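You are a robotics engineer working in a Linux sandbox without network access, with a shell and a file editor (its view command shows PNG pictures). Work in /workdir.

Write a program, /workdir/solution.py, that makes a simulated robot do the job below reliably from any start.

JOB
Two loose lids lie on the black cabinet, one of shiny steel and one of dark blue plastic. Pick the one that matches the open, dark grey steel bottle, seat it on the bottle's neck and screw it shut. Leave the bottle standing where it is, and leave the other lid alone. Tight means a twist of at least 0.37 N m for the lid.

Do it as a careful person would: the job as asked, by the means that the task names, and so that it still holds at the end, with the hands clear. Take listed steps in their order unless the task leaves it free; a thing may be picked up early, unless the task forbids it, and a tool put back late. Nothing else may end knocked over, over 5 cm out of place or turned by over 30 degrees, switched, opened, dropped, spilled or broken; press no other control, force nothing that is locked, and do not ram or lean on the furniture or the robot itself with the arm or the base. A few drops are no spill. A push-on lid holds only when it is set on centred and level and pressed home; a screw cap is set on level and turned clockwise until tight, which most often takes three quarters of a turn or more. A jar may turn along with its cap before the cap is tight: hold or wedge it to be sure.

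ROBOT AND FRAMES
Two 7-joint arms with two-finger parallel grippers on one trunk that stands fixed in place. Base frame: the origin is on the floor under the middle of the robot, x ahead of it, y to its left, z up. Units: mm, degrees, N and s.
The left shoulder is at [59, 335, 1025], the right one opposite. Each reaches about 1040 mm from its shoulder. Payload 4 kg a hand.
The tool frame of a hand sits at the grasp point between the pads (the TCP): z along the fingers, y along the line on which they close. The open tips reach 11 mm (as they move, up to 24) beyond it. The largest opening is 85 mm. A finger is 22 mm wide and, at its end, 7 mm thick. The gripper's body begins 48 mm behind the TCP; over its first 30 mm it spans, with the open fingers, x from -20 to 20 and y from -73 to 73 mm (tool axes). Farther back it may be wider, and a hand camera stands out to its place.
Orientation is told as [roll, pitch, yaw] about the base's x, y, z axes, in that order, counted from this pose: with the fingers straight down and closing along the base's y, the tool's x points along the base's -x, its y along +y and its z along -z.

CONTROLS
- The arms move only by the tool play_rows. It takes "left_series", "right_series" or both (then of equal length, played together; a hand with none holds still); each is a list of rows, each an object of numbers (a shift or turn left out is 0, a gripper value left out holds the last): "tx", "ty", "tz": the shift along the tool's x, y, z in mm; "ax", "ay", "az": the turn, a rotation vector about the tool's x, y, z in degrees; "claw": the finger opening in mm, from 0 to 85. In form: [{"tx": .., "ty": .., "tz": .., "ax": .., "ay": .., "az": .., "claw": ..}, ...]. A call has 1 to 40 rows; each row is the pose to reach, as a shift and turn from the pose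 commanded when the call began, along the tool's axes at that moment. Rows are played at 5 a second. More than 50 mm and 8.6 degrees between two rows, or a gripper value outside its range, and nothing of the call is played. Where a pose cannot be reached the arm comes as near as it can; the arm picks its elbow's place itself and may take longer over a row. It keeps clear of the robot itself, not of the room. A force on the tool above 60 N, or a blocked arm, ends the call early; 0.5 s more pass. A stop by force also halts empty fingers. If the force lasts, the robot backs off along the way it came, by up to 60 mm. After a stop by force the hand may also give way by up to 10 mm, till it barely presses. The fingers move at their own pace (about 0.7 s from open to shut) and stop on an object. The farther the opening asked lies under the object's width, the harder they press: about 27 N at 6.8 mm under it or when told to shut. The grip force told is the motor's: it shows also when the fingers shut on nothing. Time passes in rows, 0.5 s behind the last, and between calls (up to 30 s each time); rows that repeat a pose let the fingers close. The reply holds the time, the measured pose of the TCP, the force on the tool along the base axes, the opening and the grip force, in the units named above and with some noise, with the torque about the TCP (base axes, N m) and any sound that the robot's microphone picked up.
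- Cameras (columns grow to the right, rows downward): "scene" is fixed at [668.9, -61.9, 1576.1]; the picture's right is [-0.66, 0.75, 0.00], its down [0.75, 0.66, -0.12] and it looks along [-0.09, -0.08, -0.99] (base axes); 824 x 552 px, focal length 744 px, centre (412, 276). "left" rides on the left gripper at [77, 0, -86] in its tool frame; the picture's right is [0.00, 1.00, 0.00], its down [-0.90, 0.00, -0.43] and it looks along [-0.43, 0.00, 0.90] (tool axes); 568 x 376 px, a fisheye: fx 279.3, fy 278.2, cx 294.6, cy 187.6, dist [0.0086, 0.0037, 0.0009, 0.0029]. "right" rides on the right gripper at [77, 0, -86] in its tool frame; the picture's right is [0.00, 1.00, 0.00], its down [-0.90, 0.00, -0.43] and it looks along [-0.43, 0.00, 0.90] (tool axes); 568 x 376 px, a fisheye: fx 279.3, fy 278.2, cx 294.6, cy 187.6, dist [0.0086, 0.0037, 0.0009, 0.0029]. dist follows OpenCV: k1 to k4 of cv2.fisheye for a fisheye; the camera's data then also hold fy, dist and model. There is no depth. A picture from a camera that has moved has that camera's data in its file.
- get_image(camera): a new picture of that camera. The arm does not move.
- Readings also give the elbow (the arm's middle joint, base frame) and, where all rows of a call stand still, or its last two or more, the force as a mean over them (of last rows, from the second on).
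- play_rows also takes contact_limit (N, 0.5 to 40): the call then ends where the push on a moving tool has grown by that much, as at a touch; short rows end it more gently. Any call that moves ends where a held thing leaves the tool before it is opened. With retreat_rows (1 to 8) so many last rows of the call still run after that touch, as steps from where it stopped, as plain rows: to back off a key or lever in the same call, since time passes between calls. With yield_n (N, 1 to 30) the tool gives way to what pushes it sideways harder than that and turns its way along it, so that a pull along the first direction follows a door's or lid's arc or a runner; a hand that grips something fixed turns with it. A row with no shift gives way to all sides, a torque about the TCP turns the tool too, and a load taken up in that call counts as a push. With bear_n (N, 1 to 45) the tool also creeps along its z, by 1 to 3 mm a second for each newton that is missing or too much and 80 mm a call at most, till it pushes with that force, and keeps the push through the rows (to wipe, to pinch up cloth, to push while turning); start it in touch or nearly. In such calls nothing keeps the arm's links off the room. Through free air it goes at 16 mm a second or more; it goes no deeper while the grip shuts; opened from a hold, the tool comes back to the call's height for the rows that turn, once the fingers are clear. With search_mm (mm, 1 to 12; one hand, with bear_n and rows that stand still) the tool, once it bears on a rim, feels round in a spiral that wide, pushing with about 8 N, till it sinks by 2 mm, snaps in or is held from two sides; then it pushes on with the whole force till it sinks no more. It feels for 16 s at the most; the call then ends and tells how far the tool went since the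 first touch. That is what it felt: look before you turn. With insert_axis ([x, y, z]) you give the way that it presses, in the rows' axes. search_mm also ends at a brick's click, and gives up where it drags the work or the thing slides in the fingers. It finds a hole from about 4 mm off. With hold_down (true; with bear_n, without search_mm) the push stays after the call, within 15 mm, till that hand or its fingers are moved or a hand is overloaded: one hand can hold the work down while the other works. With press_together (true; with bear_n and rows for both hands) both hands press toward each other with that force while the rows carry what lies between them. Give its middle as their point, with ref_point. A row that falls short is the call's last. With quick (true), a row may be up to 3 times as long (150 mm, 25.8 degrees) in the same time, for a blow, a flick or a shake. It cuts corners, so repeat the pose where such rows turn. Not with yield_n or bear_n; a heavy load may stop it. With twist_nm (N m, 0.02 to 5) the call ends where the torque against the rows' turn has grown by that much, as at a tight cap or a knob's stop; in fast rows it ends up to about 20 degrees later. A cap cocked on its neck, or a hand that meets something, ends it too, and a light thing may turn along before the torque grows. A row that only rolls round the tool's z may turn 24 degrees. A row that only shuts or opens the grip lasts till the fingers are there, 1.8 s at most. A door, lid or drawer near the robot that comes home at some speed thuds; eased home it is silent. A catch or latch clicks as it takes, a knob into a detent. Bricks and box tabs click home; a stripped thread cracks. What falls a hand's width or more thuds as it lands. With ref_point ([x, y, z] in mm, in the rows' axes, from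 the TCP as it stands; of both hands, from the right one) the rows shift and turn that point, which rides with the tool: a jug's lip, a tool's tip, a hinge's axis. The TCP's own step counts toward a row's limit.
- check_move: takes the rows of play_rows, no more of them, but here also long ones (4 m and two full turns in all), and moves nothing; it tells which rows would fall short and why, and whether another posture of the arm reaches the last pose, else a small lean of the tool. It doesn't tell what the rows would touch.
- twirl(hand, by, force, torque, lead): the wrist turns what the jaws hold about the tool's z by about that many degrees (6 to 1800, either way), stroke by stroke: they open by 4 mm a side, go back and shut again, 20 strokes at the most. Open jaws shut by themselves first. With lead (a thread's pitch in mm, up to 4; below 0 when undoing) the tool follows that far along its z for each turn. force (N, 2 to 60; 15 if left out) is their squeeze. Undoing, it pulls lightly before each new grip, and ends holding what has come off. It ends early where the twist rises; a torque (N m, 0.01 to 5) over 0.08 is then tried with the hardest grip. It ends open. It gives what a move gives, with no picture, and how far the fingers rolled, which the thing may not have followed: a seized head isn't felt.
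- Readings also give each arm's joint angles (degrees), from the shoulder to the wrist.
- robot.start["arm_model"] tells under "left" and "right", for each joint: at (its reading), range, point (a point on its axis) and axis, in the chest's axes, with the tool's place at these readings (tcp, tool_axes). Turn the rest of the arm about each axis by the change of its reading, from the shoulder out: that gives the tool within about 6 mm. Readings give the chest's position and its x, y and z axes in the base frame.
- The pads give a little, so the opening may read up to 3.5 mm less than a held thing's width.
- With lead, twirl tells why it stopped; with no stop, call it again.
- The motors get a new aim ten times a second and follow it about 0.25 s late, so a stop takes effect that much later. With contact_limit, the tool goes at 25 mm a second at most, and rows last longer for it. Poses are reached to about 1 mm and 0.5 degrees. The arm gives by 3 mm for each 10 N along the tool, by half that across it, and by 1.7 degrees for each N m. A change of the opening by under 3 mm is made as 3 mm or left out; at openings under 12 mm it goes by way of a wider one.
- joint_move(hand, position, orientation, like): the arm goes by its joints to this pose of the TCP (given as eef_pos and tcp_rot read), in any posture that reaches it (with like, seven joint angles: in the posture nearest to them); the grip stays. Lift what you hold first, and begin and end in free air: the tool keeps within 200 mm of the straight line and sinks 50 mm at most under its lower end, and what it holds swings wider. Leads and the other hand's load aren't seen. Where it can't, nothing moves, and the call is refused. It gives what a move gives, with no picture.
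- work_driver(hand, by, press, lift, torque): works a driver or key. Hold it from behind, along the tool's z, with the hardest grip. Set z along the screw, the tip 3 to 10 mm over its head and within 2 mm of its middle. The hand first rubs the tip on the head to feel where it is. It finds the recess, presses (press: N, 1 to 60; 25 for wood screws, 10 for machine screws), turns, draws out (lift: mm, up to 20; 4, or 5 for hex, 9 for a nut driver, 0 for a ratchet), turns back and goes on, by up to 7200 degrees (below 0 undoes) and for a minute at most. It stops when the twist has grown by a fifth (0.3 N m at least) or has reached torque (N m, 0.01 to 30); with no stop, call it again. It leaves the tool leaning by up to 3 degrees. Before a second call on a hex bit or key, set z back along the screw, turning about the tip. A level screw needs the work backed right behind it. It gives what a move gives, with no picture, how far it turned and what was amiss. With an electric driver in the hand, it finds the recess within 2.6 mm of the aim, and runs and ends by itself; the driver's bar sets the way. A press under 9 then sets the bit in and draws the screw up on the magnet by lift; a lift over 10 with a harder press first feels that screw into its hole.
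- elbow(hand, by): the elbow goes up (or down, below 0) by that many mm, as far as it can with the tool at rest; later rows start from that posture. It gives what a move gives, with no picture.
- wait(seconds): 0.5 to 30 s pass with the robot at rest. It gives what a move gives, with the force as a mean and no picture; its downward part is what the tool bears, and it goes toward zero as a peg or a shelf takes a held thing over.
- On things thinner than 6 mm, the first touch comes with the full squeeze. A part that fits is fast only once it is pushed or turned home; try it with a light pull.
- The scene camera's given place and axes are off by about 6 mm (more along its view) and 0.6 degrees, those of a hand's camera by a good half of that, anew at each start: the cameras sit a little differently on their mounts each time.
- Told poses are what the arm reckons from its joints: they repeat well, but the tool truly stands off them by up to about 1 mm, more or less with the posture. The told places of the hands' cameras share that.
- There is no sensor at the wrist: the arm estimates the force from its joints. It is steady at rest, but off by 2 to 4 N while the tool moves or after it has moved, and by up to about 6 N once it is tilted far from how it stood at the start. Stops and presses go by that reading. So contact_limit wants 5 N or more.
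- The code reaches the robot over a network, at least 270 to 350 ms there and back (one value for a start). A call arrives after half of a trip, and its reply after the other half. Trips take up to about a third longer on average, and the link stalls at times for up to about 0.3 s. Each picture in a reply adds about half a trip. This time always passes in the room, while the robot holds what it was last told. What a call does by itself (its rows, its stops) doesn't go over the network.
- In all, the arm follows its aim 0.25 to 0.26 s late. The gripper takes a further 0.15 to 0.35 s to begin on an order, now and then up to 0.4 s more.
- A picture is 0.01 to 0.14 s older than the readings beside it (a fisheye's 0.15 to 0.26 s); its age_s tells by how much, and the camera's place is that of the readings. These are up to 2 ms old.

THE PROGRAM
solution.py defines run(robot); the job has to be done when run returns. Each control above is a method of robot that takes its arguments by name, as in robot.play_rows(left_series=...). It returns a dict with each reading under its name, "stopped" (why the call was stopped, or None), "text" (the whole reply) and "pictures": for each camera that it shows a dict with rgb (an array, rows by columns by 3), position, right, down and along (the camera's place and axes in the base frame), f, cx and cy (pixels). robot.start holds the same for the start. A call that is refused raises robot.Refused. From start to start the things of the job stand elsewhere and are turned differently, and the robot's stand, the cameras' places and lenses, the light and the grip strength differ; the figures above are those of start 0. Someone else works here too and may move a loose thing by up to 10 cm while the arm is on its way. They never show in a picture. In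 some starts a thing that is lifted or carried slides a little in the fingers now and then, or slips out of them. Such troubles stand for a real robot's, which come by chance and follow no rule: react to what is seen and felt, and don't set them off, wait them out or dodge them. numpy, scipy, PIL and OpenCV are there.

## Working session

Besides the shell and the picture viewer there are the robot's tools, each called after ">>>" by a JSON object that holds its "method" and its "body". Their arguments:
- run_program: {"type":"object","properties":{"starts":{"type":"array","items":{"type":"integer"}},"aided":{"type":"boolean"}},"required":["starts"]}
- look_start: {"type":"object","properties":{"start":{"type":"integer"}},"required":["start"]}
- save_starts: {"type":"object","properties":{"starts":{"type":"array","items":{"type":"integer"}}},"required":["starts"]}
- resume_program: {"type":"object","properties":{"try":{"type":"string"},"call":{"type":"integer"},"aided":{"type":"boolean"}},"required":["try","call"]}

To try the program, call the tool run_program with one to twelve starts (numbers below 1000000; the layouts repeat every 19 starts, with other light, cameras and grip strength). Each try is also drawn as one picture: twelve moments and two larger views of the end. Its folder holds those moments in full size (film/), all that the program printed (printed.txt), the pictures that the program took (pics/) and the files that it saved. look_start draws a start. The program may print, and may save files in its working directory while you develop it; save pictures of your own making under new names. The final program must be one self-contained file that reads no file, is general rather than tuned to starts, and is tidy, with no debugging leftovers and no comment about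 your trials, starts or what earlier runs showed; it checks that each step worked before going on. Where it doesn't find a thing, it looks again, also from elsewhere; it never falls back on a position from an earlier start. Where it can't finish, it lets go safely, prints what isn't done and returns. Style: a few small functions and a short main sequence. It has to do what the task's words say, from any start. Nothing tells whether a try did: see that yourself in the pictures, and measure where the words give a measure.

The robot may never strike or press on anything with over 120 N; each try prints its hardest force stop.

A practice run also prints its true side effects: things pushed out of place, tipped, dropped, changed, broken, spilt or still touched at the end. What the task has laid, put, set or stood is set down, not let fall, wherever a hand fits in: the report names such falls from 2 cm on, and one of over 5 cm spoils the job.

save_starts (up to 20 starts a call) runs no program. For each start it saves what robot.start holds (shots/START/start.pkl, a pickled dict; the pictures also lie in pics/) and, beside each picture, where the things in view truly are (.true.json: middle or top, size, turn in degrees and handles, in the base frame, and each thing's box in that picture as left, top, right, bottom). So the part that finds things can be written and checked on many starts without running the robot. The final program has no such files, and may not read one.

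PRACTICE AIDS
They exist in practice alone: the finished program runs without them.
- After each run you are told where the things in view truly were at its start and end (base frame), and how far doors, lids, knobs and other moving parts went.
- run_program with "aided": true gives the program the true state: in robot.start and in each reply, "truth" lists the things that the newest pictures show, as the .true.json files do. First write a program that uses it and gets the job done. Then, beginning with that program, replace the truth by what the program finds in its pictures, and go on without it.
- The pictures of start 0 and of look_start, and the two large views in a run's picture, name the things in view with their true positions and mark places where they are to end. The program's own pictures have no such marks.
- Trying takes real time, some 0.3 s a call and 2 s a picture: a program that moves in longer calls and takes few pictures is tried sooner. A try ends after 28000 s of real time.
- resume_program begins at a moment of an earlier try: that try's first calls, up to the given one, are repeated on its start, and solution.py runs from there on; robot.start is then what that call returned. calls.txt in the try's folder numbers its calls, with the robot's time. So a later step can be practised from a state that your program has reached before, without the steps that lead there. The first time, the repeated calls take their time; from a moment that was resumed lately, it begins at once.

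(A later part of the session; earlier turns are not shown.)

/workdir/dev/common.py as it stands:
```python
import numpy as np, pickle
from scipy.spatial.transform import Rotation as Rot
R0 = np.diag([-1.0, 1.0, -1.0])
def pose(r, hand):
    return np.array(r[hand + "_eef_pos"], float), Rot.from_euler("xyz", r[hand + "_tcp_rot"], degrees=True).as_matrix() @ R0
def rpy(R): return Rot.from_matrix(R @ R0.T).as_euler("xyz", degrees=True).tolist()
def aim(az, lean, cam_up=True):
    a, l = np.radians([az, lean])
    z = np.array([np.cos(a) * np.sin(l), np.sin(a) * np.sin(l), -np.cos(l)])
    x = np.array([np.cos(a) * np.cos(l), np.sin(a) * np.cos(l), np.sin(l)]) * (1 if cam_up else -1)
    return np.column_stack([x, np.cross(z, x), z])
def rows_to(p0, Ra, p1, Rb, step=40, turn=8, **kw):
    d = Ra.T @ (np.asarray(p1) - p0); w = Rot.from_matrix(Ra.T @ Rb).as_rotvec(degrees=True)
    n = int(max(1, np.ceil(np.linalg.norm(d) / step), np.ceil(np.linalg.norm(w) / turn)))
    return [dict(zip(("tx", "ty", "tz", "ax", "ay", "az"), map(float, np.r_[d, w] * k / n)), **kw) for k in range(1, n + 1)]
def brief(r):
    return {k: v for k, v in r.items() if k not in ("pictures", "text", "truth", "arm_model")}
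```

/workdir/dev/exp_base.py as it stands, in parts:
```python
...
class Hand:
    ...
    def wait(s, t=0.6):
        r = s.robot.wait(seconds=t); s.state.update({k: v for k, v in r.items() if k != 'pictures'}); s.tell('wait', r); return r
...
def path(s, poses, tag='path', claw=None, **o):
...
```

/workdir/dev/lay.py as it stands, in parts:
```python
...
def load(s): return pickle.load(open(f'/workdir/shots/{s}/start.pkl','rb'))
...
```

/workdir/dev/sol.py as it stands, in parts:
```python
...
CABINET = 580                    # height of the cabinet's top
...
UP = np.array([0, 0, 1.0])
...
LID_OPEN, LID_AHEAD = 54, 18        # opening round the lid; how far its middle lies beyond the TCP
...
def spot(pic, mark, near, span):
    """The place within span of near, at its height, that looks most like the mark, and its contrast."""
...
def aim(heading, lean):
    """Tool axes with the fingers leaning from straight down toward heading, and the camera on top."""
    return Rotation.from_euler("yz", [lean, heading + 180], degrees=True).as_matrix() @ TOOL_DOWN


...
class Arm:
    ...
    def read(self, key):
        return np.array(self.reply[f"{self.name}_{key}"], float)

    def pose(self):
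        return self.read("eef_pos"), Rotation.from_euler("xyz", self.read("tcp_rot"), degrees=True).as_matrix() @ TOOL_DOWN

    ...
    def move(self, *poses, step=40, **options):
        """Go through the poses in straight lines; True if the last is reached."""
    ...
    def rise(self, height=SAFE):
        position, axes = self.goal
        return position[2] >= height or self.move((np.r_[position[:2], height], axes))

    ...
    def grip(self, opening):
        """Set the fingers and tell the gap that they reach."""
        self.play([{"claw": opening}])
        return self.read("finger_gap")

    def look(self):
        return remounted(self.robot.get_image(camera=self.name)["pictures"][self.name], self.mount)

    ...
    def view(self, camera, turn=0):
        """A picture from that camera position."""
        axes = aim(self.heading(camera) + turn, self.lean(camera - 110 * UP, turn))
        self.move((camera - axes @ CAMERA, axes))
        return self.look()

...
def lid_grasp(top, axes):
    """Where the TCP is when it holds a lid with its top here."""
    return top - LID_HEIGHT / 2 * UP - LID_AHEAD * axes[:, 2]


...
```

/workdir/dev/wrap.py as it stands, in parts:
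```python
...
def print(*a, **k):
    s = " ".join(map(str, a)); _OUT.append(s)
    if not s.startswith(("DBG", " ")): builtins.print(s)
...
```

```bash
cd /workdir && sed -n 30,75p runs/017_start7/trace.txt | cut -c1-200; cat runs/017_start6/calls.txt | sed -n 28,42p | cut -c1-120
```

```text
DBG relief 2241 (3.5s)
   29 46s bring_lid/pick_lid/locate/rise/move l p[671.3, -40.5, 930.2] r[-0.1, 20.1, -169.3] F[0.2, -1.7, -1.9] g85.1/0.0 q[40, 52, 7, 50, 10, 65, -50]
   30 48s bring_lid/pick_lid/locate/view/move l p[656.7, -11.3, 953.3] r[0.3, 20.1, 150.1] F[0.6, -1.0, -0.4] g85.1/0.1 q[24, 43, -11, 65, 9, 53, -5]
   31 bring_lid/pick_lid/locate/view/look pic13 ste[746, -30, 701]y119t0 lid[660, 24, 594]y-45t0
   32 51s bring_lid/pick_lid/locate/view/move l p[574.1, 47.8, 953.3] r[-0.1, 20.4, 150.6] F[0.8, -1.0, -0.9] g85.1/0.0 q[21, 30, -11, 89, 9, 41, -6]
   33 bring_lid/pick_lid/locate/view/look pic14 ste[746, -30, 701]y119t0 lid[660, 24, 594]y-45t0
DBG plan_pick lid[657.3  23.  608. ] neck[743.6 -30.8 823. ] heading 12 lean 30 (0.3s)
   34 53s bring_lid/pick_lid/grip l p[574.3, 47.3, 952.9] r[-0.1, 20.2, 151.0] F[0.8, -1.0, -0.7] g54.4/0.0 q[22, 30, -11, 89, 9, 42, -7]
   35 56s bring_lid/pick_lid/approach/move l p[619.4, 14.3, 930.2] r[0.3, 30.0, -167.3] F[-0.7, -1.0, -1.4] g54.4/0.1 q[50, 39, 18, 81, 18, 42, -62]
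   36 67s bring_lid/pick_lid/approach/move l p[618.9, 14.2, 661.4] r[0.2, 30.0, -167.4] F[0.9, -2.1, 0.8] g54.4/0.1 q[54, 67, 24, 86, 16, 13, -75]
   37 bring_lid/pick_lid/look pic15 ste[746, -30, 701]y119t0 lid[660, 24, 594]y-45t0
   38 71s bring_lid/pick_lid/move l p[648.5, 21.8, 609.6] r[0.2, 30.0, -167.4] F[-0.9, -1.9, 0.3] g54.4/0.2 q[51, 74, 23, 79, 15, 12, -74]
   39 73s bring_lid/pick_lid/grip l p[648.7, 21.3, 610.2] r[0.0, 30.1, -167.5] F[-1.3, -1.1, 3.0] g37.4/26.8 q[51, 74, 23, 79, 15, 13, -74]
   40 77s bring_lid/pick_lid/move l p[619.3, 15.3, 930.5] r[0.0, 30.0, -167.5] F[-0.4, -1.8, -2.0] g37.4/27.1 q[50, 39, 18, 81, 18, 43, -62]
   41 79s bring_lid/seat_lid/move l p[674.4, 6.0, 894.3] r[-0.2, 30.1, 151.8] F[-0.4, -0.1, -0.4] g37.4/26.9 q[21, 42, -12, 82, 18, 27, -13]
   42 bring_lid/seat_lid/look pic16 ste[746, -30, 701]y119t0 lid[684, 2, 878]y-85t0
DBG inhand [-0.8 -0.5 -0.9] 18.45 0.82
   43 82s bring_lid/seat_lid/lower_lid/move l p[735.9, -26.3, 866.3] r[-0.2, 30.1, 151.8] F[0.0, -0.9, 0.8] g37.4/26.7 q[22, 53, -12, 66, 17, 32, -11]
   44 84s bring_lid/seat_lid/lower_lid/move l p[736.4, -26.2, 858.2] r[-0.2, 30.1, 151.8] F[1.1, -0.5, -0.3] g37.4/26.8 q[22, 54, -12, 66, 17, 32, -11]
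   45 86s bring_lid/seat_lid/lower_lid/move l p[737.7, -26.5, 852.8] r[-0.2, 30.1, 151.8] F[0.1, 0.3, 0.6] g37.4/27.1 q[22, 54, -12, 66, 17, 31, -11] !! ["stopped in row 7 (left hand): the force on th
DBG seat [ 1.4 -0.6 20.4]
   46 88s bring_lid/seat_lid/rise/move l p[736.3, -25.4, 894.8] r[-0.2, 30.0, 151.9] F[0.4, 0.2, -3.4] g37.4/26.3 q[22, 51, -13, 64, 16, 36, -10]
   47 89s bring_lid/seat_lid/move l p[672.9, 7.2, 895.1] r[0.2, 29.9, 152.0] F[1.5, -0.4, -1.2] g37.4/26.7 q[21, 42, -12, 82, 16, 27, -12]
   48 bring_lid/seat_lid/look pic17 ste[746, -30, 701]y119t0 lid[683, 2, 879]y-85t0
DBG inhand [ 0.3 -1.  -0.9] 18.45 0.82
   49 92s bring_lid/seat_lid/lower_lid/move l p[734.8, -24.8, 866.3] r[0.2, 29.9, 151.9] F[-1.1, -1.4, -0.5] g37.4/27.0 q[22, 53, -12, 66, 16, 32, -10]
   50 94s bring_lid/seat_lid/lower_lid/move l p[734.6, -24.2, 857.9] r[0.1, 29.9, 152.0] F[1.0, -1.2, 0.2] g37.4/26.5 q[22, 53, -12, 67, 16, 31, -10]
   51 96s bring_lid/seat_lid/lower_lid/move l p[736.0, -24.5, 852.1] r[0.3, 30.3, 152.0] F[1.0, -1.5, 0.5] g37.4/26.6 q[22, 54, -11, 67, 16, 30, -10] !! ["stopped in row 7 (left hand): the force on th
DBG seat [ 0.4  0.6 19.6]
   52 98s bring_lid/seat_lid/rise/move l p[734.9, -24.7, 895.1] r[-0.1, 30.0, 151.8] F[1.3, -0.5, -1.6] g37.4/26.5 q[22, 51, -12, 64, 16, 36, -9]
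   53 99s bring_lid/seat_lid/move l p[672.6, 6.5, 895.1] r[-0.2, 30.1, 151.8] F[1.7, -0.1, -1.2] g37.4/26.5 q[22, 42, -11, 83, 16, 26, -12]
   54 bring_lid/seat_lid/look pic18 ste[746, -30, 701]y119t0 lid[683, 2, 879]y-85t0
DBG inhand [-0.  -0.5 -0.9] 18.45 0.85
   55 102s bring_lid/seat_lid/lower_lid/move l p[734.5, -25.1, 867.1] r[-0.2, 30.1, 151.7] F[0.7, -1.7, -0.2] g37.4/26.7 q[22, 52, -11, 66, 16, 32, -10]
   56 104s bring_lid/seat_lid/lower_lid/move l p[734.3, -25.1, 858.5] r[-0.2, 30.0, 151.8] F[1.4, -0.5, -0.1] g37.4/26.5 q[22, 53, -11, 67, 16, 31, -10]
   57 108s bring_lid/seat_lid/lower_lid/move l p[734.8, -25.5, 831.4] r[-0.2, 29.9, 151.8] F[0.6, -1.1, -2.4] g37.4/26.5 q[23, 55, -10, 68, 16, 28, -10]
DBG seat [-0.4 -0.2 -1. ]
   58 111s bring_lid/seat_lid/let_go/grip l p[735.2, -25.8, 831.9] r[-0.2, 29.9, 151.8] F[0.8, -0.8, -1.1] g54.4/0.0 q[23, 55, -10, 67, 16, 28, -10]
   59 112s bring_lid/seat_lid/let_go/rise/move l p[734.6, -25.1, 930.9] r[-0.1, 30.0, 151.8] F[-0.2, -2.1, 0.9] g54.4/0.1 q[22, 49, -12, 62, 14, 41, -8]
   60 113s bring_lid/put_back/let_go/grip l p[734.4, -25.2, 930.4] r[-0.2, 29.9, 151.8] F[-0.1, -2.2, 0.4] g54.4/0.0 q[22, 49, -12, 62, 14, 41, -8]
   61 114s hold_bottle/grip r p[400.1, -339.8, 1060.1] r[0.0, -0.1, 0.1] F[-2.0, 2.2, 0.7] g85.1/0.1 q[-52, 11, -59, 98, 9, 77, 172]
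   62 121s hold_bottle/swing r p[579.6, -230.2, 1020.3] r[0.1, -62.0, 11.8] F[-0.6, -0.3, -0.1] g85.1/0.1 q[42, 15, 40, 137, 21, -33, 158]
   63 123s hold_bottle/locate/view/move l p[654.2, -8.2, 1033.2] r[-0.2, 19.9, 150.1] F[-1.5, 0.5, -1.3] g54.4/0.0 q[23, 40, -14, 55, 11, 66, -6]
   64 hold_bottle/locate/view/look pic19 ste[746, -29, 701]y119t0 lid[746, -29, 815]y-85t0
DBG plan_hold top[743.7 -29.6 830. ] heading 29 (0.3s)
   65 127s hold_bottle/approach/move r p[682.1, -64.1, 930.0] r[-0.3, -62.2, 29.4] F[-1.3, 0.5, 1.1] g85.1/0.1 q[38, 41, 27, 115, 29, -42, 148]
28 43.3 s get_image
29 52.1 s play_rows
30 54.1 s play_rows
31 54.4 s get_image
32 56.5 s play_rows
33 56.8 s get_image
34 58.9 s play_rows
35 60.1 s play_rows
36 71.6 s play_rows
37 71.9 s get_image
38 75.6 s play_rows
39 77.7 s play_rows
40 80.6 s play_rows
41 81.6 s play_rows
42 83.8 s play_rows
```

```bash
cd /workdir && python3 -c "import mujoco; print(mujoco.__version__)" 2>&1 | tail -1; python3 - <<'E'
import sys; sys.path.insert(0,'dev')
from common import *
M=load(0)['arm_model']
for h in M: print(h, M[h]['range'])
E
cat dev/lay.py; cat runs/016_start1/trace.txt | cut -c1-210
```

```text
3.10.0
import json,pickle,numpy as np
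def load(s): return pickle.load(open(f'/workdir/shots/{s}/start.pkl','rb'))
def things(s):
    out=[]
    for c in ['scene','left','right']:
        out+=json.load(open(f'/workdir/shots/{s}/pics/000_{c}.true.json'))['things']
    return out
def bottle(s): return np.array([t for t in things(s) if t['name']=='steel bottle'][0]['centre'][:2])
def shift(s):
    ref={'leather camera bag':(598,223),'build plate':(548,-618),'camera bag strap':(525,154),'filament printer power switch':(520,-449),'air conditioner louver':(945,280),'print head':(716,-573)}
    for t in things(s):
        if t['name'] in ref: return np.array(t['centre'][:2])-ref[t['name']]
    1 54s _run/grip r p[562.2, -9.7, 952.8] r[0.1, 19.9, -147.0] F[-0.4, -0.6, -0.9] g54.3/0.0 q[24, 31, -13, 87, 10, 43, -8]
    2 56s _run/move r p[650.1, 12.6, 900.8] r[-0.2, 0.2, -149.2] F[0.5, 0.1, -0.2] g54.3/0.0 q[27, 61, -10, 32, 9, 87, -2]
    3 59s _run/move r p[650.3, 13.7, 652.5] r[-0.2, 0.1, -149.2] F[0.2, -0.1, -1.1] g54.3/0.2 q[27, 78, -9, 43, 10, 60, -3]
    4 61s _run/move r p[650.0, 13.5, 612.6] r[-0.2, 0.2, -149.2] F[-0.2, -0.3, 0.3] g54.0/0.1 q[28, 82, -8, 41, 10, 58, -3]
    5 63s _run/grip r p[650.0, 13.5, 612.9] r[-0.2, 0.2, -149.2] F[-0.2, -0.5, 0.4] g37.3/17.3 q[28, 82, -8, 41, 10, 58, -3]
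    6 66s _run/move r p[649.9, 12.8, 932.8] r[0.0, 0.1, -149.1] F[-0.5, 0.8, -0.5] g37.3/19.5 q[28, 61, -10, 26, 9, 92, -2]
    7 _run/look pic0 ste[760, -177, 701]y-141t0 lid[649, 12, 902]y-47t0
    8 69s _run/move r p[709.5, -86.0, 931.9] r[0.1, 0.2, -149.2] F[0.2, -1.3, -0.7] g37.3/19.9 q[19, 65, -10, 18, 9, 97, 9]
    9 71s _run/move r p[649.7, 13.6, 932.3] r[0.2, 0.1, -149.2] F[0.2, -1.6, -0.9] g37.3/19.5 q[28, 61, -10, 27, 9, 92, -2]
   10 _run/look pic1 ste[760, -177, 701]y-141t0 lid[649, 13, 902]y-47t0
   11 75s _run/move r p[649.9, 14.5, 643.6] r[0.1, 0.3, -149.1] F[0.9, -0.6, 0.0] g37.3/18.8 q[27, 78, -10, 42, 12, 59, -4]
   12 77s _run/move r p[650.3, 14.5, 624.7] r[0.1, 0.1, -149.2] F[0.6, -0.2, -0.8] g37.3/19.6 q[27, 80, -10, 41, 12, 59, -4] !! ["stopped in row 7 (right hand): the force on the tool changed by as much as was a
   13 78s _run/grip r p[650.3, 14.5, 624.6] r[0.1, 0.1, -149.2] F[0.6, 0.0, -1.2] g54.3/0.0 q[27, 80, -10, 41, 12, 59, -4]
   14 82s _run/rise/move r p[651.0, 12.7, 929.3] r[0.1, 0.1, -149.2] F[-0.3, -0.2, -1.3] g54.3/0.0 q[28, 62, -10, 27, 9, 92, -2]
   15 84s _run r p[651.2, 12.7, 929.4] r[0.1, 0.1, -149.2] F[-0.4, -0.2, -1.1] g54.3/0.0 q[28, 62, -10, 27, 9, 92, -2]
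   16 _run pic2 ste[760, -177, 701]y-141t0 lid[650, 14, 594]y-47t0
0 35 True [([650.0, 14.0, 594.0], 0)]
   17 86s _run/grip r p[650.1, 12.9, 929.5] r[0.1, 0.2, -149.2] F[-0.7, 0.4, -0.4] g54.3/0.1 q[28, 61, -10, 27, 9, 92, -2]
   18 87s _run/move r p[650.1, 12.8, 901.9] r[0.1, 0.3, -149.2] F[-0.4, 0.1, 0.4] g54.3/0.4 q[28, 61, -10, 32, 9, 86, -2]
   19 89s _run/move r p[649.5, 12.7, 651.7] r[0.1, 0.1, -149.1] F[-0.3, 0.0, -0.6] g54.3/0.1 q[27, 77, -9, 43, 10, 60, -3]
   20 92s _run/move r p[650.0, 13.5, 611.6] r[0.1, 0.1, -149.1] F[-0.4, -0.3, 0.3] g54.3/0.1 q[28, 82, -8, 41, 10, 58, -3]
   21 94s _run/grip r p[649.8, 13.1, 611.3] r[0.1, 0.1, -149.1] F[-0.3, -0.2, 0.5] g36.7/20.4 q[28, 82, -8, 41, 10, 58, -3]
   22 97s _run/move r p[648.4, 12.3, 932.1] r[0.1, 0.1, -149.1] F[-0.3, -0.6, -1.1] g36.7/20.5 q[28, 61, -11, 28, 10, 92, -2]
   23 _run/look pic3 ste[760, -177, 701]y-141t0 lid[649, 12, 914]y-47t0
   24 99s _run/move r p[709.3, -87.8, 931.8] r[0.0, 0.1, -149.1] F[-0.9, -0.8, 0.0] g36.7/20.8 q[19, 65, -11, 19, 10, 96, 9]
   25 101s _run/move r p[656.1, 1.4, 932.1] r[0.2, 0.1, -149.1] F[-0.6, -0.5, -0.2] g34.8/0.0 q[27, 61, -10, 27, 9, 92, -1] !! ['heard: thud', 'stopped in row 5 (right hand): the held thing left the tool; the c
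   26 _run/look pic4 ste[760, -177, 701]y-141t0
   27 105s _run/move r p[651.2, 13.3, 641.4] r[0.2, 0.1, -149.1] F[-0.6, -0.6, 0.0] g34.8/0.1 q[28, 79, -8, 42, 10, 60, -3] !! ['heard: thud, thud']
   28 107s _run/move r p[651.5, 13.3, 611.3] r[0.2, 0.1, -149.1] F[1.2, -1.5, -1.0] g34.8/0.0 q[28, 82, -8, 40, 10, 58, -3]
   29 109s _run/grip r p[651.1, 13.1, 611.5] r[0.2, 0.1, -149.1] F[1.5, -0.6, -0.7] g53.7/0.1 q[28, 82, -8, 40, 10, 58, -3]
   30 111s _run/rise/move r p[649.5, 13.9, 930.5] r[0.1, 0.2, -149.1] F[1.3, -2.1, -1.8] g53.7/0.2 q[28, 61, -9, 27, 8, 92, -2]
   31 113s _run r p[649.5, 14.0, 929.7] r[0.2, 0.1, -149.1] F[1.0, -1.2, -0.1] g53.7/0.1 q[28, 61, -9, 27, 8, 92, -2]
   32 _run pic5 ste[760, -177, 701]y-141t0
0 35 True []Traceback (most recent call last):
  File "<stdin>", line 3, in <module>
NameError: name 'load' is not defined. Did you mean: 'float'?
```

```bash
cd /workdir && python3 - <<'E'
import sys; sys.path.insert(0,'dev')
from lay import *
M=load(0)['arm_model']
for h in M: print(h, M[h]['range'])
E
cat > dev/exp_deep.py <<'E'


def _truth(robot, cam):
    t = [t for t in robot.get_image(camera=cam)['truth'] if t.get('size') == [38, 38, 28]]
    return t[0] if t else None

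def _run(robot):
    arm = Arm(robot, HAND)
    for k in range(ROUNDS):
        t = _truth(robot, HAND)
        if not t or t['tilt'] > 10: print('landed', t and (t['centre'], t['tilt'])); break
        lid = np.array(t['centre'], float)
        R = aim(HEAD, LEAN); off = R @ OFF; p = lid - off
        arm.grip(54); arm.move((p * (1, 1, 0) + 900 * UP, R)); arm.move((p + 40 * UP, R)); arm.move((p, R), step=8, contact_limit=10)
        arm.grip(CLAW)
        q = np.r_[SPOT, 594] - off
        rep = []
        for poses in ([p + 25 * UP, q + 25 * UP], [q + 150 * UP], [q + 290 * UP], [q + 40 * UP]):
            ok = arm.move(*[(a, R) for a in poses], step=25)
            t = _truth(robot, HAND)
            if not ok: rep.append(f"lost at {arm.pose()[0].round()}"); break
            rep.append(t and ((np.array(t['centre']) - arm.pose()[0] - off).round().tolist(), t['tilt']))
        print(k, lid, rep)
        if ok: arm.move((q, R), step=5, contact_limit=6)
        arm.grip(54); arm.rise(); robot.wait(seconds=2)
        arm.view(np.r_[np.array(SPOT) - (50, 0), 1060])
E
(cat dev/sol.py dev/wrap.py dev/exp_deep.py; echo "HAND='left'; ROUNDS=5; HEAD=-10; LEAN=30; OFF=(-3.5,0,14.5); CLAW=0; SPOT=(705,75)") > solution.py
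```

```text
left [[-175.0, 175.0], [-126.0, 126.0], [-175.0, 175.0], [2.0, 145.0], [-175.0, 175.0], [-117.0, 117.0], [-175.0, 175.0]]
right [[-175.0, 175.0], [-126.0, 126.0], [-175.0, 175.0], [2.0, 145.0], [-175.0, 175.0], [-117.0, 117.0], [-175.0, 175.0]]
```

>>> {"method": "resume_program", "body": {"try": "017_start6", "call": 33, "aided": true}}

```text
start 6: the program ran to its end; ended at 81 s after 16 calls; force stops 0; side effects: none; picture: runs/018_start6/film.png
truly, at the start (base frame, mm): steel bottle middle [814.0, 89.0, 701.0], turned 95.0 degrees; leather camera bag flap middle [598.0, 294.0, 784.0], turned to 41.8 degrees (shut 0.0, open 120.0); leather camera bag middle [598.0, 294.0, 655.0], turned -43.0 degrees; filament printer power switch middle [520.0, -378.0, 741.0], turned to -0.0 degrees (shut 0.0, open 36.0); camera bag strap middle [525.0, 224.0, 604.0]; lid middle [792.0, 241.0, 741.0], turned -45.0 degrees; earbud middle [538.0, 649.0, 779.0], turned -73.0 degrees
truly, at the end (base frame, mm): steel bottle middle [814.0, 89.0, 701.0], turned 95.0 degrees; leather camera bag flap middle [598.0, 294.0, 784.0], turned to 41.8 degrees (shut 0.0, open 120.0); lid middle [792.0, 241.0, 741.0], turned -45.0 degrees; printer second feed tube middle [635.0, -545.0, 1096.0]; filament printer power switch middle [520.0, -378.0, 741.0], turned to -0.0 degrees (shut 0.0, open 36.0); filament printer load button middle [476.0, -435.0, 737.0], slid to -0.0 (shut 0.0, open 2.0); filament printer home button middle [498.0, -413.0, 737.0], slid to -0.0 (shut 0.0, open 2.0); filament printer unload button middle [454.0, -457.0, 737.0], slid to -0.0 (shut 0.0, open 2.0); filament printer file button middle [432.0, -478.0, 737.0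], slid to -0.0 (shut 0.0, open 2.0); filament printer print button middle [410.0, -500.0, 737.0], slid to -0.0 (shut 0.0, open 2.0); print head middle [716.0, -502.0, 990.0], slid to 0.0 (shut 0.0, open 240.0); leather camera bag middle [598.0, 294.0, 655.0], turned -43.0 degrees; filament printer stop button middle [388.0, -522.0, 737.0], slid to -0.0 (shut 0.0, open 2.0); build plate middle [548.0, -547.0, 784.0], turned -135.0 degrees; rubbing alcohol bottle middle [792.0, 241.0, 663.0], turned -45.0 degrees; camera bag strap middle [525.0, 224.0, 604.0]
truly, parts that move: leather camera bag flap turns from 0 (shut) to 120 (open) degrees: 41.8 at the start, 41.8 to 41.8 on the way, 41.8 at the end; filament printer power switch turns from 0 (shut) to 36 (open) degrees: -0 at the start, -0 to -0 on the way, -0 at the end; filament printer load button slides from 0 (shut) to 2 (open) mm: -0 at the start, -0 to -0 on the way, -0 at the end; filament printer home button slides from 0 (shut) to 2 (open) mm: -0 at the start, -0 to -0 on the way, -0 at the end; filament printer unload button slides from 0 (shut) to 2 (open) mm: -0 at the start, -0 to -0 on the way, -0 at the end; filament printer file button slides from 0 (shut) to 2 (open) mm: -0 at the start, -0 to -0 on the way, -0 at the end; filament printer print button slides from 0 (shut) to 2 (open) mm: -0 at the start, -0 to -0 on the way, -0 at the end; print head slides from 0 (shut) to 240 (open) mm: 0 at the start, 0 to 0 on the way, 0 at the end
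0 [641.   9. 594.] [([-1.0, -1.0, 1.0], 0), 'lost at [702.  76. 745.]']
landed None
```

```bash
cd /workdir && cut -c1-250 runs/018_start6/trace.txt; ls runs/018_start6/film runs/018_start6/pics
```

```text
    1 _run/_truth pic0 ste[814, 89, 701]y95t0 lid[641, 9, 594]y-45t0
    2 59s _run/grip l p[547.0, 46.6, 952.4] r[0.1, 20.0, 149.5] F[-1.0, -1.1, -0.7] g54.2/0.1 q[24, 27, -9, 94, 6, 40, -5]
    3 61s _run/move l p[637.3, 9.8, 900.1] r[-0.2, 30.0, 169.8] F[-2.7, -0.3, -0.7] g54.2/0.1 q[41, 39, 10, 88, 13, 27, -34]
    4 63s _run/move l p[637.9, 9.4, 648.2] r[-0.2, 30.2, 169.7] F[-0.9, -0.3, 0.7] g54.2/0.0 q[45, 66, 17, 90, 10, -2, -41]
    5 65s _run/move l p[637.8, 10.4, 608.1] r[-0.3, 30.1, 169.7] F[-0.7, -1.6, 1.1] g54.2/0.0 q[45, 71, 18, 88, 8, -4, -41]
    6 67s _run/grip l p[637.8, 10.3, 608.5] r[-0.2, 30.1, 169.7] F[-0.7, -1.6, 1.1] g37.5/41.5 q[45, 71, 18, 88, 8, -4, -41]
    7 70s _run/move l p[701.4, 76.9, 633.5] r[-0.3, 30.1, 169.7] F[0.6, -3.7, 1.3] g37.5/41.6 q[31, 69, 11, 84, 15, -1, -34]
    8 _run/_truth pic1 ste[814, 89, 701]y95t0 lid[705, 75, 620]y-45t0
    9 72s _run/move l p[701.8, 75.5, 745.2] r[-0.2, 30.2, 169.7] F[-1.3, -1.2, -1.3] g0.0/30.1 q[29, 56, 7, 87, 16, 9, -31] !! ['stopped in row 6 (left hand): the held thing left the tool; the commanded pose is now the measured one']
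   10 _run/_truth pic2 ste[814, 89, 701]y95t0 lid[748, 42, 594]y-100t180
0 [641.   9. 594.] [([-1.0, -1.0, 1.0], 0), 'lost at [702.  76. 745.]']
   11 74s _run/grip l p[701.8, 75.5, 745.3] r[-0.3, 30.1, 169.7] F[-1.5, -0.4, -0.4] g54.2/0.1 q[29, 56, 7, 87, 16, 9, -31]
   12 76s _run/rise/move l p[700.5, 75.4, 930.1] r[-0.3, 30.0, 169.7] F[-0.1, -0.8, 0.0] g54.2/0.1 q[25, 39, 0, 80, 14, 32, -24]
   13 78s _run r p[400.2, -340.1, 1059.8] r[0.3, 0.0, 0.0] F[-0.5, 0.5, 0.8] g85.2/0.2 q[-52, 10, -58, 98, 9, 77, 172]
   14 80s _run/view/move l p[614.4, 92.2, 953.1] r[-0.4, 20.0, 156.1] F[-1.3, -0.3, -0.5] g54.2/0.0 q[16, 32, -11, 85, 10, 44, -7]
   15 _run/view/look pic3 ste[814, 89, 701]y95t0
   16 _run/_truth pic4 ste[814, 89, 701]y95t0
landed None
runs/018_start6/film:
00_0s.png
01_6s.png
02_16s.png
03_27s.png
04_33s.png
05_39s.png
06_52s.png
07_57s.png
08_63s.png
09_76s.png
10_81s.png
11_81s.png

runs/018_start6/pics:
041_left.json
041_left.png
042_left.json
042_left.png
052_left.json
052_left.png
054_left.json
054_left.png
060_left.json
060_left.png
061_left.json
061_left.png
```

View /workdir/runs/018_start6/film.png

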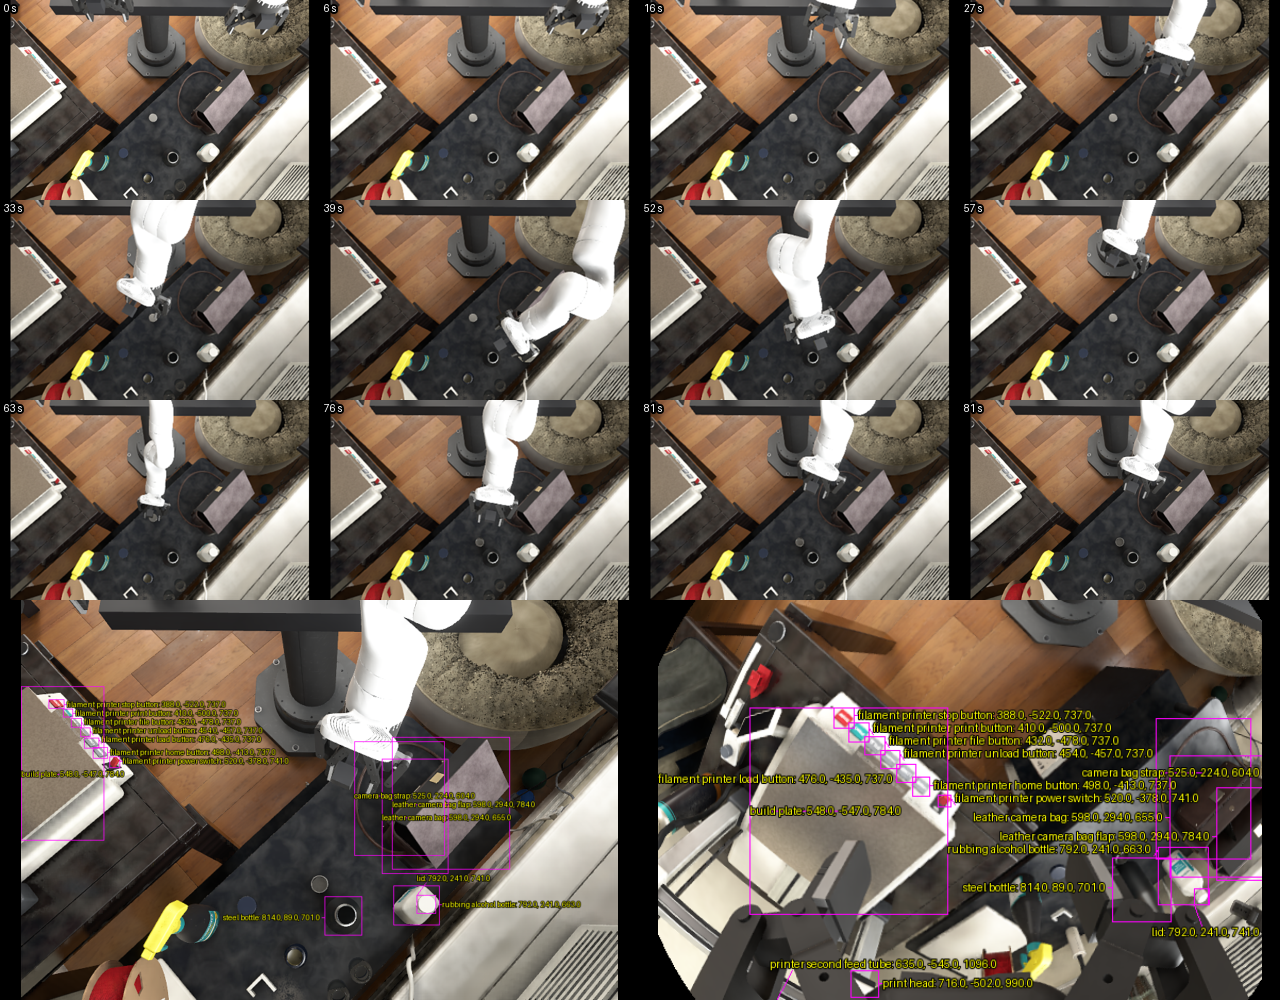

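```bash
cd /workdir && tail -8 runs/018_start6/calls.txt; cat > dev/exp_tip.py <<'E'


def _truth(robot, cam):
    t = [t for t in robot.get_image(camera=cam)['truth'] if t.get('size') == [38, 38, 28]]
    return t[0] if t else None

def _views(arm, c):
    arm.rise()
    for sh, z in (((-50, 0), 1060), ((-90, 90), 1060), ((30, 0), 1060), ((-90, -90), 1060)):
        arm.view(np.r_[c[:2] + sh, z])

def _run(robot):
    arm = Arm(robot, 'left')
    lid = np.array([748, 42, 608.]); spot = np.array([645, 13, 608.])
    _views(arm, lid)
    R = aim(-30, 30); p = lid_grasp(lid, R)
    arm.move((p * (1, 1, 0) - 60 * R[:, 2] * (1, 1, 0) + 930 * UP, R)); arm.move((p - 60 * R[:, 2], R)); arm.look(); arm.move((p, R), step=8, contact_limit=10)
    arm.grip(35); q = lid_grasp(spot, R)
    arm.move((p + 20 * UP, R), (q + 20 * UP, R), step=20); arm.move((q, R), step=5, contact_limit=6); arm.grip(54)
    H = -10
    arm.move((lid_grasp(spot, aim(H, 30)), aim(H, 30)))
    for k, (z0, z1) in enumerate(((14, 22), (19, 19))):
        arc = [aim(H, a) for a in np.linspace(5, 78, 11)]
        at = lambda R, z: (np.r_[spot[:2], CABINET + z] - LID_AHEAD * R[:, 2], R)
        arm.move(at(aim(H, 17), z0 + 3), at(arc[0], z0 + 3), at(arc[0], z0))
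        arm.grip(35)
        arm.move(*[at(R, 32) for R in arc])
        arm.move(at(arc[-1], 14), step=3, contact_limit=6)
        print('before release', _truth(robot, 'left'))
        arm.grip(54); robot.wait(seconds=0.6)
        print('after', _truth(robot, 'left'))
        arm.move(*[at(R, 26) for R in arc[::-1][:8]])
        R = arc[3]; p = at(R, 19)[0]
        arm.move((p - 60 * R[:, 2], R)); print('standoff', _truth(robot, 'left'))
        _views(arm, spot)
        if k == 0:
            arm.move((p * (1, 1, 0) + 930 * UP, R)); arm.move((p + 40 * UP, R)); arm.move((p, R), step=8, contact_limit=10)
E
cat dev/sol.py dev/wrap.py dev/exp_tip.py > solution.py
```

```text
42 71.7 s play_rows
43 72.0 s get_image
44 73.8 s play_rows
45 75.6 s play_rows
46 78.4 s wait
47 79.9 s play_rows
48 80.2 s get_image
49 80.7 s get_image
```

>>> {"method": "resume_program", "body": {"try": "018_start6", "call": 45, "aided": true}}

```text
start 6: the program ran to its end; ended at 168 s after 60 calls; force stops 0; side effects: none; picture: runs/019_start6/film.png
truly, at the start (base frame, mm): steel bottle middle [814.0, 89.0, 701.0], turned 95.0 degrees; leather camera bag flap middle [598.0, 294.0, 784.0], turned to 41.8 degrees (shut 0.0, open 120.0); leather camera bag middle [598.0, 294.0, 655.0], turned -43.0 degrees; filament printer power switch middle [520.0, -378.0, 741.0], turned to -0.0 degrees (shut 0.0, open 36.0); camera bag strap middle [525.0, 224.0, 604.0]; lid middle [792.0, 241.0, 741.0], turned -45.0 degrees; earbud middle [538.0, 649.0, 779.0], turned -73.0 degrees
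truly, at the end (base frame, mm): steel bottle middle [814.0, 89.0, 701.0], turned 95.0 degrees; printer second feed tube middle [635.0, -545.0, 1096.0]; filament printer power switch middle [520.0, -378.0, 741.0], turned to -0.0 degrees (shut 0.0, open 36.0); filament printer load button middle [476.0, -435.0, 737.0], slid to -0.0 (shut 0.0, open 2.0); filament printer home button middle [498.0, -413.0, 737.0], slid to -0.0 (shut 0.0, open 2.0); filament printer unload button middle [454.0, -457.0, 737.0], slid to -0.0 (shut 0.0, open 2.0); filament printer file button middle [432.0, -478.0, 737.0], slid to -0.0 (shut 0.0, open 2.0); filament printer print button middle [410.0, -500.0, 737.0], slid to -0.0 (shut 0.0, open 2.0); print head middle [716.0, -502.0, 990.0], slid to 0.0 (shut 0.0, open 240.0); filament printer stop button middle [388.0, -522.0, 737.0], slid to -0.0 (shut 0.0, open 2.0); build plate middle [548.0, -547.0, 784.0], turned -135.0 degrees; heated bed middle [555.0, -555.0, 777.0], slid to 0.0 (shut 0.0, open 170.0); leather camera bag flap middle [598.0, 294.0, 784.0], turned to 41.8 degrees (shut 0.0, open 120.0); lid middle [674.0, -16.0, 594.0], turned 11.0 degrees; printer gantry middle [627.0, -665.0, 993.0], slid to 0.1 (shut 0.0, open 139.0); spray bottle trigger middle [869.0, -225.0, 800.0], turned to -0.0 degrees (shut 0.0, open 20.0)
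truly, parts that move: leather camera bag flap turns from 0 (shut) to 120 (open) degrees: 41.8 at the start, 41.8 to 41.8 on the way, 41.8 at the end; filament printer power switch turns from 0 (shut) to 36 (open) degrees: -0 at the start, -0 to -0 on the way, -0 at the end; filament printer load button slides from 0 (shut) to 2 (open) mm: -0 at the start, -0 to -0 on the way, -0 at the end; filament printer home button slides from 0 (shut) to 2 (open) mm: -0 at the start, -0 to -0 on the way, -0 at the end; filament printer unload button slides from 0 (shut) to 2 (open) mm: -0 at the start, -0 to -0 on the way, -0 at the end; filament printer file button slides from 0 (shut) to 2 (open) mm: -0 at the start, -0 to -0 on the way, -0 at the end; filament printer print button slides from 0 (shut) to 2 (open) mm: -0 at the start, -0 to -0 on the way, -0 at the end; print head slides from 0 (shut) to 240 (open) mm: 0 at the start, 0 to 0 on the way, 0 at the end
before release {'name': 'lid', 'centre': [674.0, -16.0, 594.0], 'size': [38.0, 38.0, 28.0], 'yaw': 11.0, 'tilt': 180, 'foot_top_z': [580.0, 608.0]}
after {'name': 'lid', 'centre': [674.0, -16.0, 594.0], 'size': [38.0, 38.0, 28.0], 'yaw': 11.0, 'tilt': 180, 'foot_top_z': [580.0, 608.0]}
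standoff {'name': 'lid', 'centre': [674.0, -16.0, 594.0], 'size': [38.0, 38.0, 28.0], 'yaw': 11.0, 'tilt': 180, 'foot_top_z': [580.0, 608.0]}
before release {'name': 'lid', 'centre': [674.0, -16.0, 594.0], 'size': [38.0, 38.0, 28.0], 'yaw': 11.0, 'tilt': 180, 'foot_top_z': [580.0, 608.0]}
after {'name': 'lid', 'centre': [674.0, -16.0, 594.0], 'size': [38.0, 38.0, 28.0], 'yaw': 11.0, 'tilt': 180, 'foot_top_z': [580.0, 608.0]}
standoff {'name': 'lid', 'centre': [674.0, -16.0, 594.0], 'size': [38.0, 38.0, 28.0], 'yaw': 11.0, 'tilt': 180, 'foot_top_z': [580.0, 608.0]}
```

```bash
cd /workdir && sed -n 1,32p runs/019_start6/trace.txt | cut -c1-260; ls runs/019_start6/pics | grep png | head -30 | tr '\n' ' '
```

```text
    1 77s _run/_views/view/move l p[659.8, 59.7, 953.3] r[0.0, 20.0, 155.6] F[-0.9, 0.8, -1.8] g53.9/0.1 q[17, 39, -14, 73, 12, 50, -8]
    2 _run/_views/view/look pic0 ste[814, 89, 701]y95t0 lid[681, -4, 594]y-3t180
    3 79s _run/_views/view/move l p[616.9, 145.6, 952.7] r[0.1, 20.2, 161.5] F[-0.2, -0.9, -0.5] g53.9/0.0 q[10, 30, -13, 89, 10, 42, -8]
    4 _run/_views/view/look pic1 ste[814, 89, 701]y95t0
    5 82s _run/_views/view/move l p[741.0, 58.3, 952.1] r[0.3, 21.0, 158.4] F[-1.1, -0.5, -2.3] g53.9/0.0 q[17, 49, -12, 53, 11, 58, -6]
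    6 _run/_views/view/look pic2 ste[814, 89, 701]y95t0 lid[681, -4, 594]y-3t180
    7 84s _run/_views/view/move l p[623.4, -25.1, 952.1] r[-0.1, 20.2, 147.6] F[-0.8, -0.1, 1.0] g53.9/0.0 q[25, 40, -14, 71, 13, 50, -8]
    8 _run/_views/view/look pic3 ste[814, 89, 701]y95t0 lid[681, -4, 594]y-3t180
    9 86s _run/move l p[715.8, 60.7, 929.0] r[0.3, 30.2, 150.2] F[-0.3, -0.4, 0.4] g53.9/0.1 q[11, 42, -17, 76, 11, 33, 2]
   10 90s _run/move l p[715.4, 60.9, 661.5] r[0.2, 30.2, 150.2] F[0.3, -1.7, -1.4] g53.9/0.0 q[16, 67, -8, 81, 14, 3, 0]
   11 _run/look pic4 ste[814, 89, 701]y95t0 lid[681, -4, 594]y-3t180
   12 93s _run/move l p[741.2, 45.6, 609.5] r[0.2, 30.2, 150.1] F[-1.2, 0.1, -0.2] g53.9/0.0 q[16, 75, -8, 70, 14, 5, 0]
   13 94s _run/grip l p[741.4, 45.9, 609.9] r[0.2, 30.2, 150.2] F[-1.2, 0.2, -0.2] g35.3/0.0 q[16, 75, -8, 70, 14, 5, 0]
   14 97s _run/move l p[638.1, 17.0, 629.7] r[0.2, 30.2, 150.2] F[0.5, -2.1, 1.0] g35.3/0.0 q[28, 67, 0, 92, 7, -9, -5]
   15 99s _run/move l p[638.8, 16.8, 610.1] r[0.2, 30.2, 150.2] F[0.2, -0.9, 2.1] g35.3/0.1 q[28, 69, 0, 90, 7, -10, -5]
   16 100s _run/grip l p[638.7, 16.8, 610.3] r[0.2, 30.2, 150.2] F[0.2, -0.9, 2.2] g53.9/0.0 q[28, 69, 0, 90, 7, -10, -5]
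   17 102s _run/move l p[637.5, 14.5, 609.5] r[0.2, 30.2, 170.4] F[-0.9, -1.6, 0.7] g53.9/0.0 q[43, 71, 15, 88, -13, -5, -18]
   18 105s _run/move l p[644.3, 13.0, 611.5] r[0.0, 5.3, 170.4] F[-0.4, -0.3, -0.3] g53.9/0.0 q[32, 75, 7, 58, -7, 43, -16]
   19 107s _run/grip l p[644.3, 12.8, 611.6] r[0.0, 4.8, 170.4] F[-1.1, -1.4, -0.9] g35.3/0.0 q[32, 75, 7, 57, -7, 43, -16]
   20 110s _run/move l p[628.7, 14.0, 617.0] r[0.6, 78.2, 170.6] F[-1.0, -1.9, 1.6] g35.3/0.0 q[68, 100, 29, 94, -49, -62, -30]
   21 111s _run/move l p[629.0, 14.7, 614.7] r[0.1, 77.6, 170.2] F[-0.9, -1.4, 0.8] g35.3/0.0 q[68, 100, 29, 94, -49, -62, -30] !! ["stopped in row 3 (left hand): the force on the tool changed by as much as was asked; the commanded pose now lies on the row's l
   22 _run/_truth pic5 ste[814, 89, 701]y95t0 lid[674, -16, 594]y11t180
before release {'name': 'lid', 'centre': [674.0, -16.0, 594.0], 'size': [38.0, 38.0, 28.0], 'yaw': 11.0, 'tilt': 180, 'foot_top_z': [580.0, 608.0]}
   23 113s _run/grip l p[628.5, 14.9, 615.0] r[-0.1, 77.9, 170.1] F[-1.6, -2.7, 0.5] g53.9/0.1 q[68, 100, 29, 94, -49, -62, -30]
   24 115s _run r p[400.1, -340.1, 1059.8] r[0.3, 0.0, 0.0] F[0.0, 0.3, 0.4] g85.2/0.1 q[-52, 10, -58, 98, 9, 77, 172]
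   25 _run/_truth pic6 ste[814, 89, 701]y95t0 lid[674, -16, 594]y11t180
after {'name': 'lid', 'centre': [674.0, -16.0, 594.0], 'size': [38.0, 38.0, 28.0], 'yaw': 11.0, 'tilt': 180, 'foot_top_z': [580.0, 608.0]}
   26 118s _run/move l p[636.6, 14.3, 622.7] r[0.0, 27.1, 170.3] F[-0.4, -1.1, -0.6] g53.9/0.0 q[42, 69, 14, 87, -4, 1, -26]
   27 119s _run/move l p[610.1, 18.9, 668.6] r[0.1, 27.2, 170.4] F[0.5, -0.9, 0.0] g53.9/0.0 q[44, 62, 15, 94, -5, 1, -25]
   28 _run/_truth pic7 ste[814, 89, 701]y95t0 lid[674, -16, 594]y11t180
standoff {'name': 'lid', 'centre': [674.0, -16.0, 594.0], 'size': [38.0, 38.0, 28.0], 'yaw': 11.0, 'tilt': 180, 'foot_top_z': [580.0, 608.0]}
   29 122s _run/_views/rise/move l p[609.5, 20.5, 930.2] r[0.0, 27.1, 170.3] F[-2.0, -2.2, -0.2] g53.9/0.0 q[47, 34, 20, 89, -1, 33, -23]
060_left.png 062_left.png 065_left.png 067_left.png 071_left.png 085_left.png 089_left.png 092_left.png 096_left.png 099_left.png 101_left.png 103_left.png 113_left.png 117_left.png 120_left.png 124_left.png 126_left.png 128_left.png 130_left.png 
```

```bash
cd /workdir && python3 - <<'E'
s=open('dev/exp_tip.py').read()
s=s.replace("    _views(arm, lid)\n","    arm.view(np.r_[lid[:2] - (50, 0), 1060]); lid[:2] = _truth(robot, 'left')['centre'][:2]\n    _views(arm, lid)\n",1)
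s=s.replace("print('before release', _truth(robot, 'left'))","_say('before release', robot)").replace("print('after', _truth(robot, 'left'))","_say('after', robot)").replace("print('standoff', _truth(robot, 'left'))","_say('standoff', robot)")
s+='''
def _say(w, robot):
    t = _truth(robot, 'left'); print(w, t and (t['centre'], t['tilt']))
'''
open('dev/exp_tip.py','w').write(s)
E
cat dev/sol.py dev/wrap.py dev/exp_tip.py > solution.py
```

```text
(no output)
```

>>> {"method": "resume_program", "body": {"try": "018_start6", "call": 45, "aided": true}}

```text
start 6: the program ran to its end; ended at 170 s after 63 calls; force stops 0; side effects: none; picture: runs/020_start6/film.png
truly, at the start (base frame, mm): steel bottle middle [814.0, 89.0, 701.0], turned 95.0 degrees; leather camera bag flap middle [598.0, 294.0, 784.0], turned to 41.8 degrees (shut 0.0, open 120.0); leather camera bag middle [598.0, 294.0, 655.0], turned -43.0 degrees; filament printer power switch middle [520.0, -378.0, 741.0], turned to -0.0 degrees (shut 0.0, open 36.0); camera bag strap middle [525.0, 224.0, 604.0]; lid middle [792.0, 241.0, 741.0], turned -45.0 degrees; earbud middle [538.0, 649.0, 779.0], turned -73.0 degrees
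truly, at the end (base frame, mm): steel bottle middle [814.0, 89.0, 701.0], turned 95.0 degrees; printer second feed tube middle [635.0, -545.0, 1096.0]; filament printer power switch middle [520.0, -378.0, 741.0], turned to -0.0 degrees (shut 0.0, open 36.0); filament printer load button middle [476.0, -435.0, 737.0], slid to -0.0 (shut 0.0, open 2.0); filament printer home button middle [498.0, -413.0, 737.0], slid to -0.0 (shut 0.0, open 2.0); filament printer unload button middle [454.0, -457.0, 737.0], slid to -0.0 (shut 0.0, open 2.0); filament printer file button middle [432.0, -478.0, 737.0], slid to -0.0 (shut 0.0, open 2.0); filament printer print button middle [410.0, -500.0, 737.0], slid to -0.0 (shut 0.0, open 2.0); print head middle [716.0, -502.0, 990.0], slid to 0.0 (shut 0.0, open 240.0); filament printer stop button middle [388.0, -522.0, 737.0], slid to -0.0 (shut 0.0, open 2.0); lid middle [638.0, 12.0, 594.0], turned 169.0 degrees; build plate middle [548.0, -547.0, 784.0], turned -135.0 degrees; heated bed middle [555.0, -555.0, 777.0], slid to 0.0 (shut 0.0, open 170.0); leather camera bag flap middle [598.0, 294.0, 784.0], turned to 41.8 degrees (shut 0.0, open 120.0); printer gantry middle [627.0, -665.0, 993.0], slid to 0.1 (shut 0.0, open 139.0); spray bottle trigger middle [869.0, -225.0, 800.0], turned to -0.0 degrees (shut 0.0, open 20.0)
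truly, parts that move: leather camera bag flap turns from 0 (shut) to 120 (open) degrees: 41.8 at the start, 41.8 to 41.8 on the way, 41.8 at the end; filament printer power switch turns from 0 (shut) to 36 (open) degrees: -0 at the start, -0 to -0 on the way, -0 at the end; filament printer load button slides from 0 (shut) to 2 (open) mm: -0 at the start, -0 to -0 on the way, -0 at the end; filament printer home button slides from 0 (shut) to 2 (open) mm: -0 at the start, -0 to -0 on the way, -0 at the end; filament printer unload button slides from 0 (shut) to 2 (open) mm: -0 at the start, -0 to -0 on the way, -0 at the end; filament printer file button slides from 0 (shut) to 2 (open) mm: -0 at the start, -0 to -0 on the way, -0 at the end; filament printer print button slides from 0 (shut) to 2 (open) mm: -0 at the start, -0 to -0 on the way, -0 at the end; print head slides from 0 (shut) to 240 (open) mm: 0 at the start, 0 to 0 on the way, 0 at the end
before release ([645.0, 12.0, 610.0], 107)
after ([631.0, 15.0, 599.0], 90)
standoff ([631.0, 15.0, 599.0], 90)
before release ([640.0, 13.0, 599.0], 16)
after ([638.0, 12.0, 594.0], 0)
standoff ([638.0, 12.0, 594.0], 0)
```

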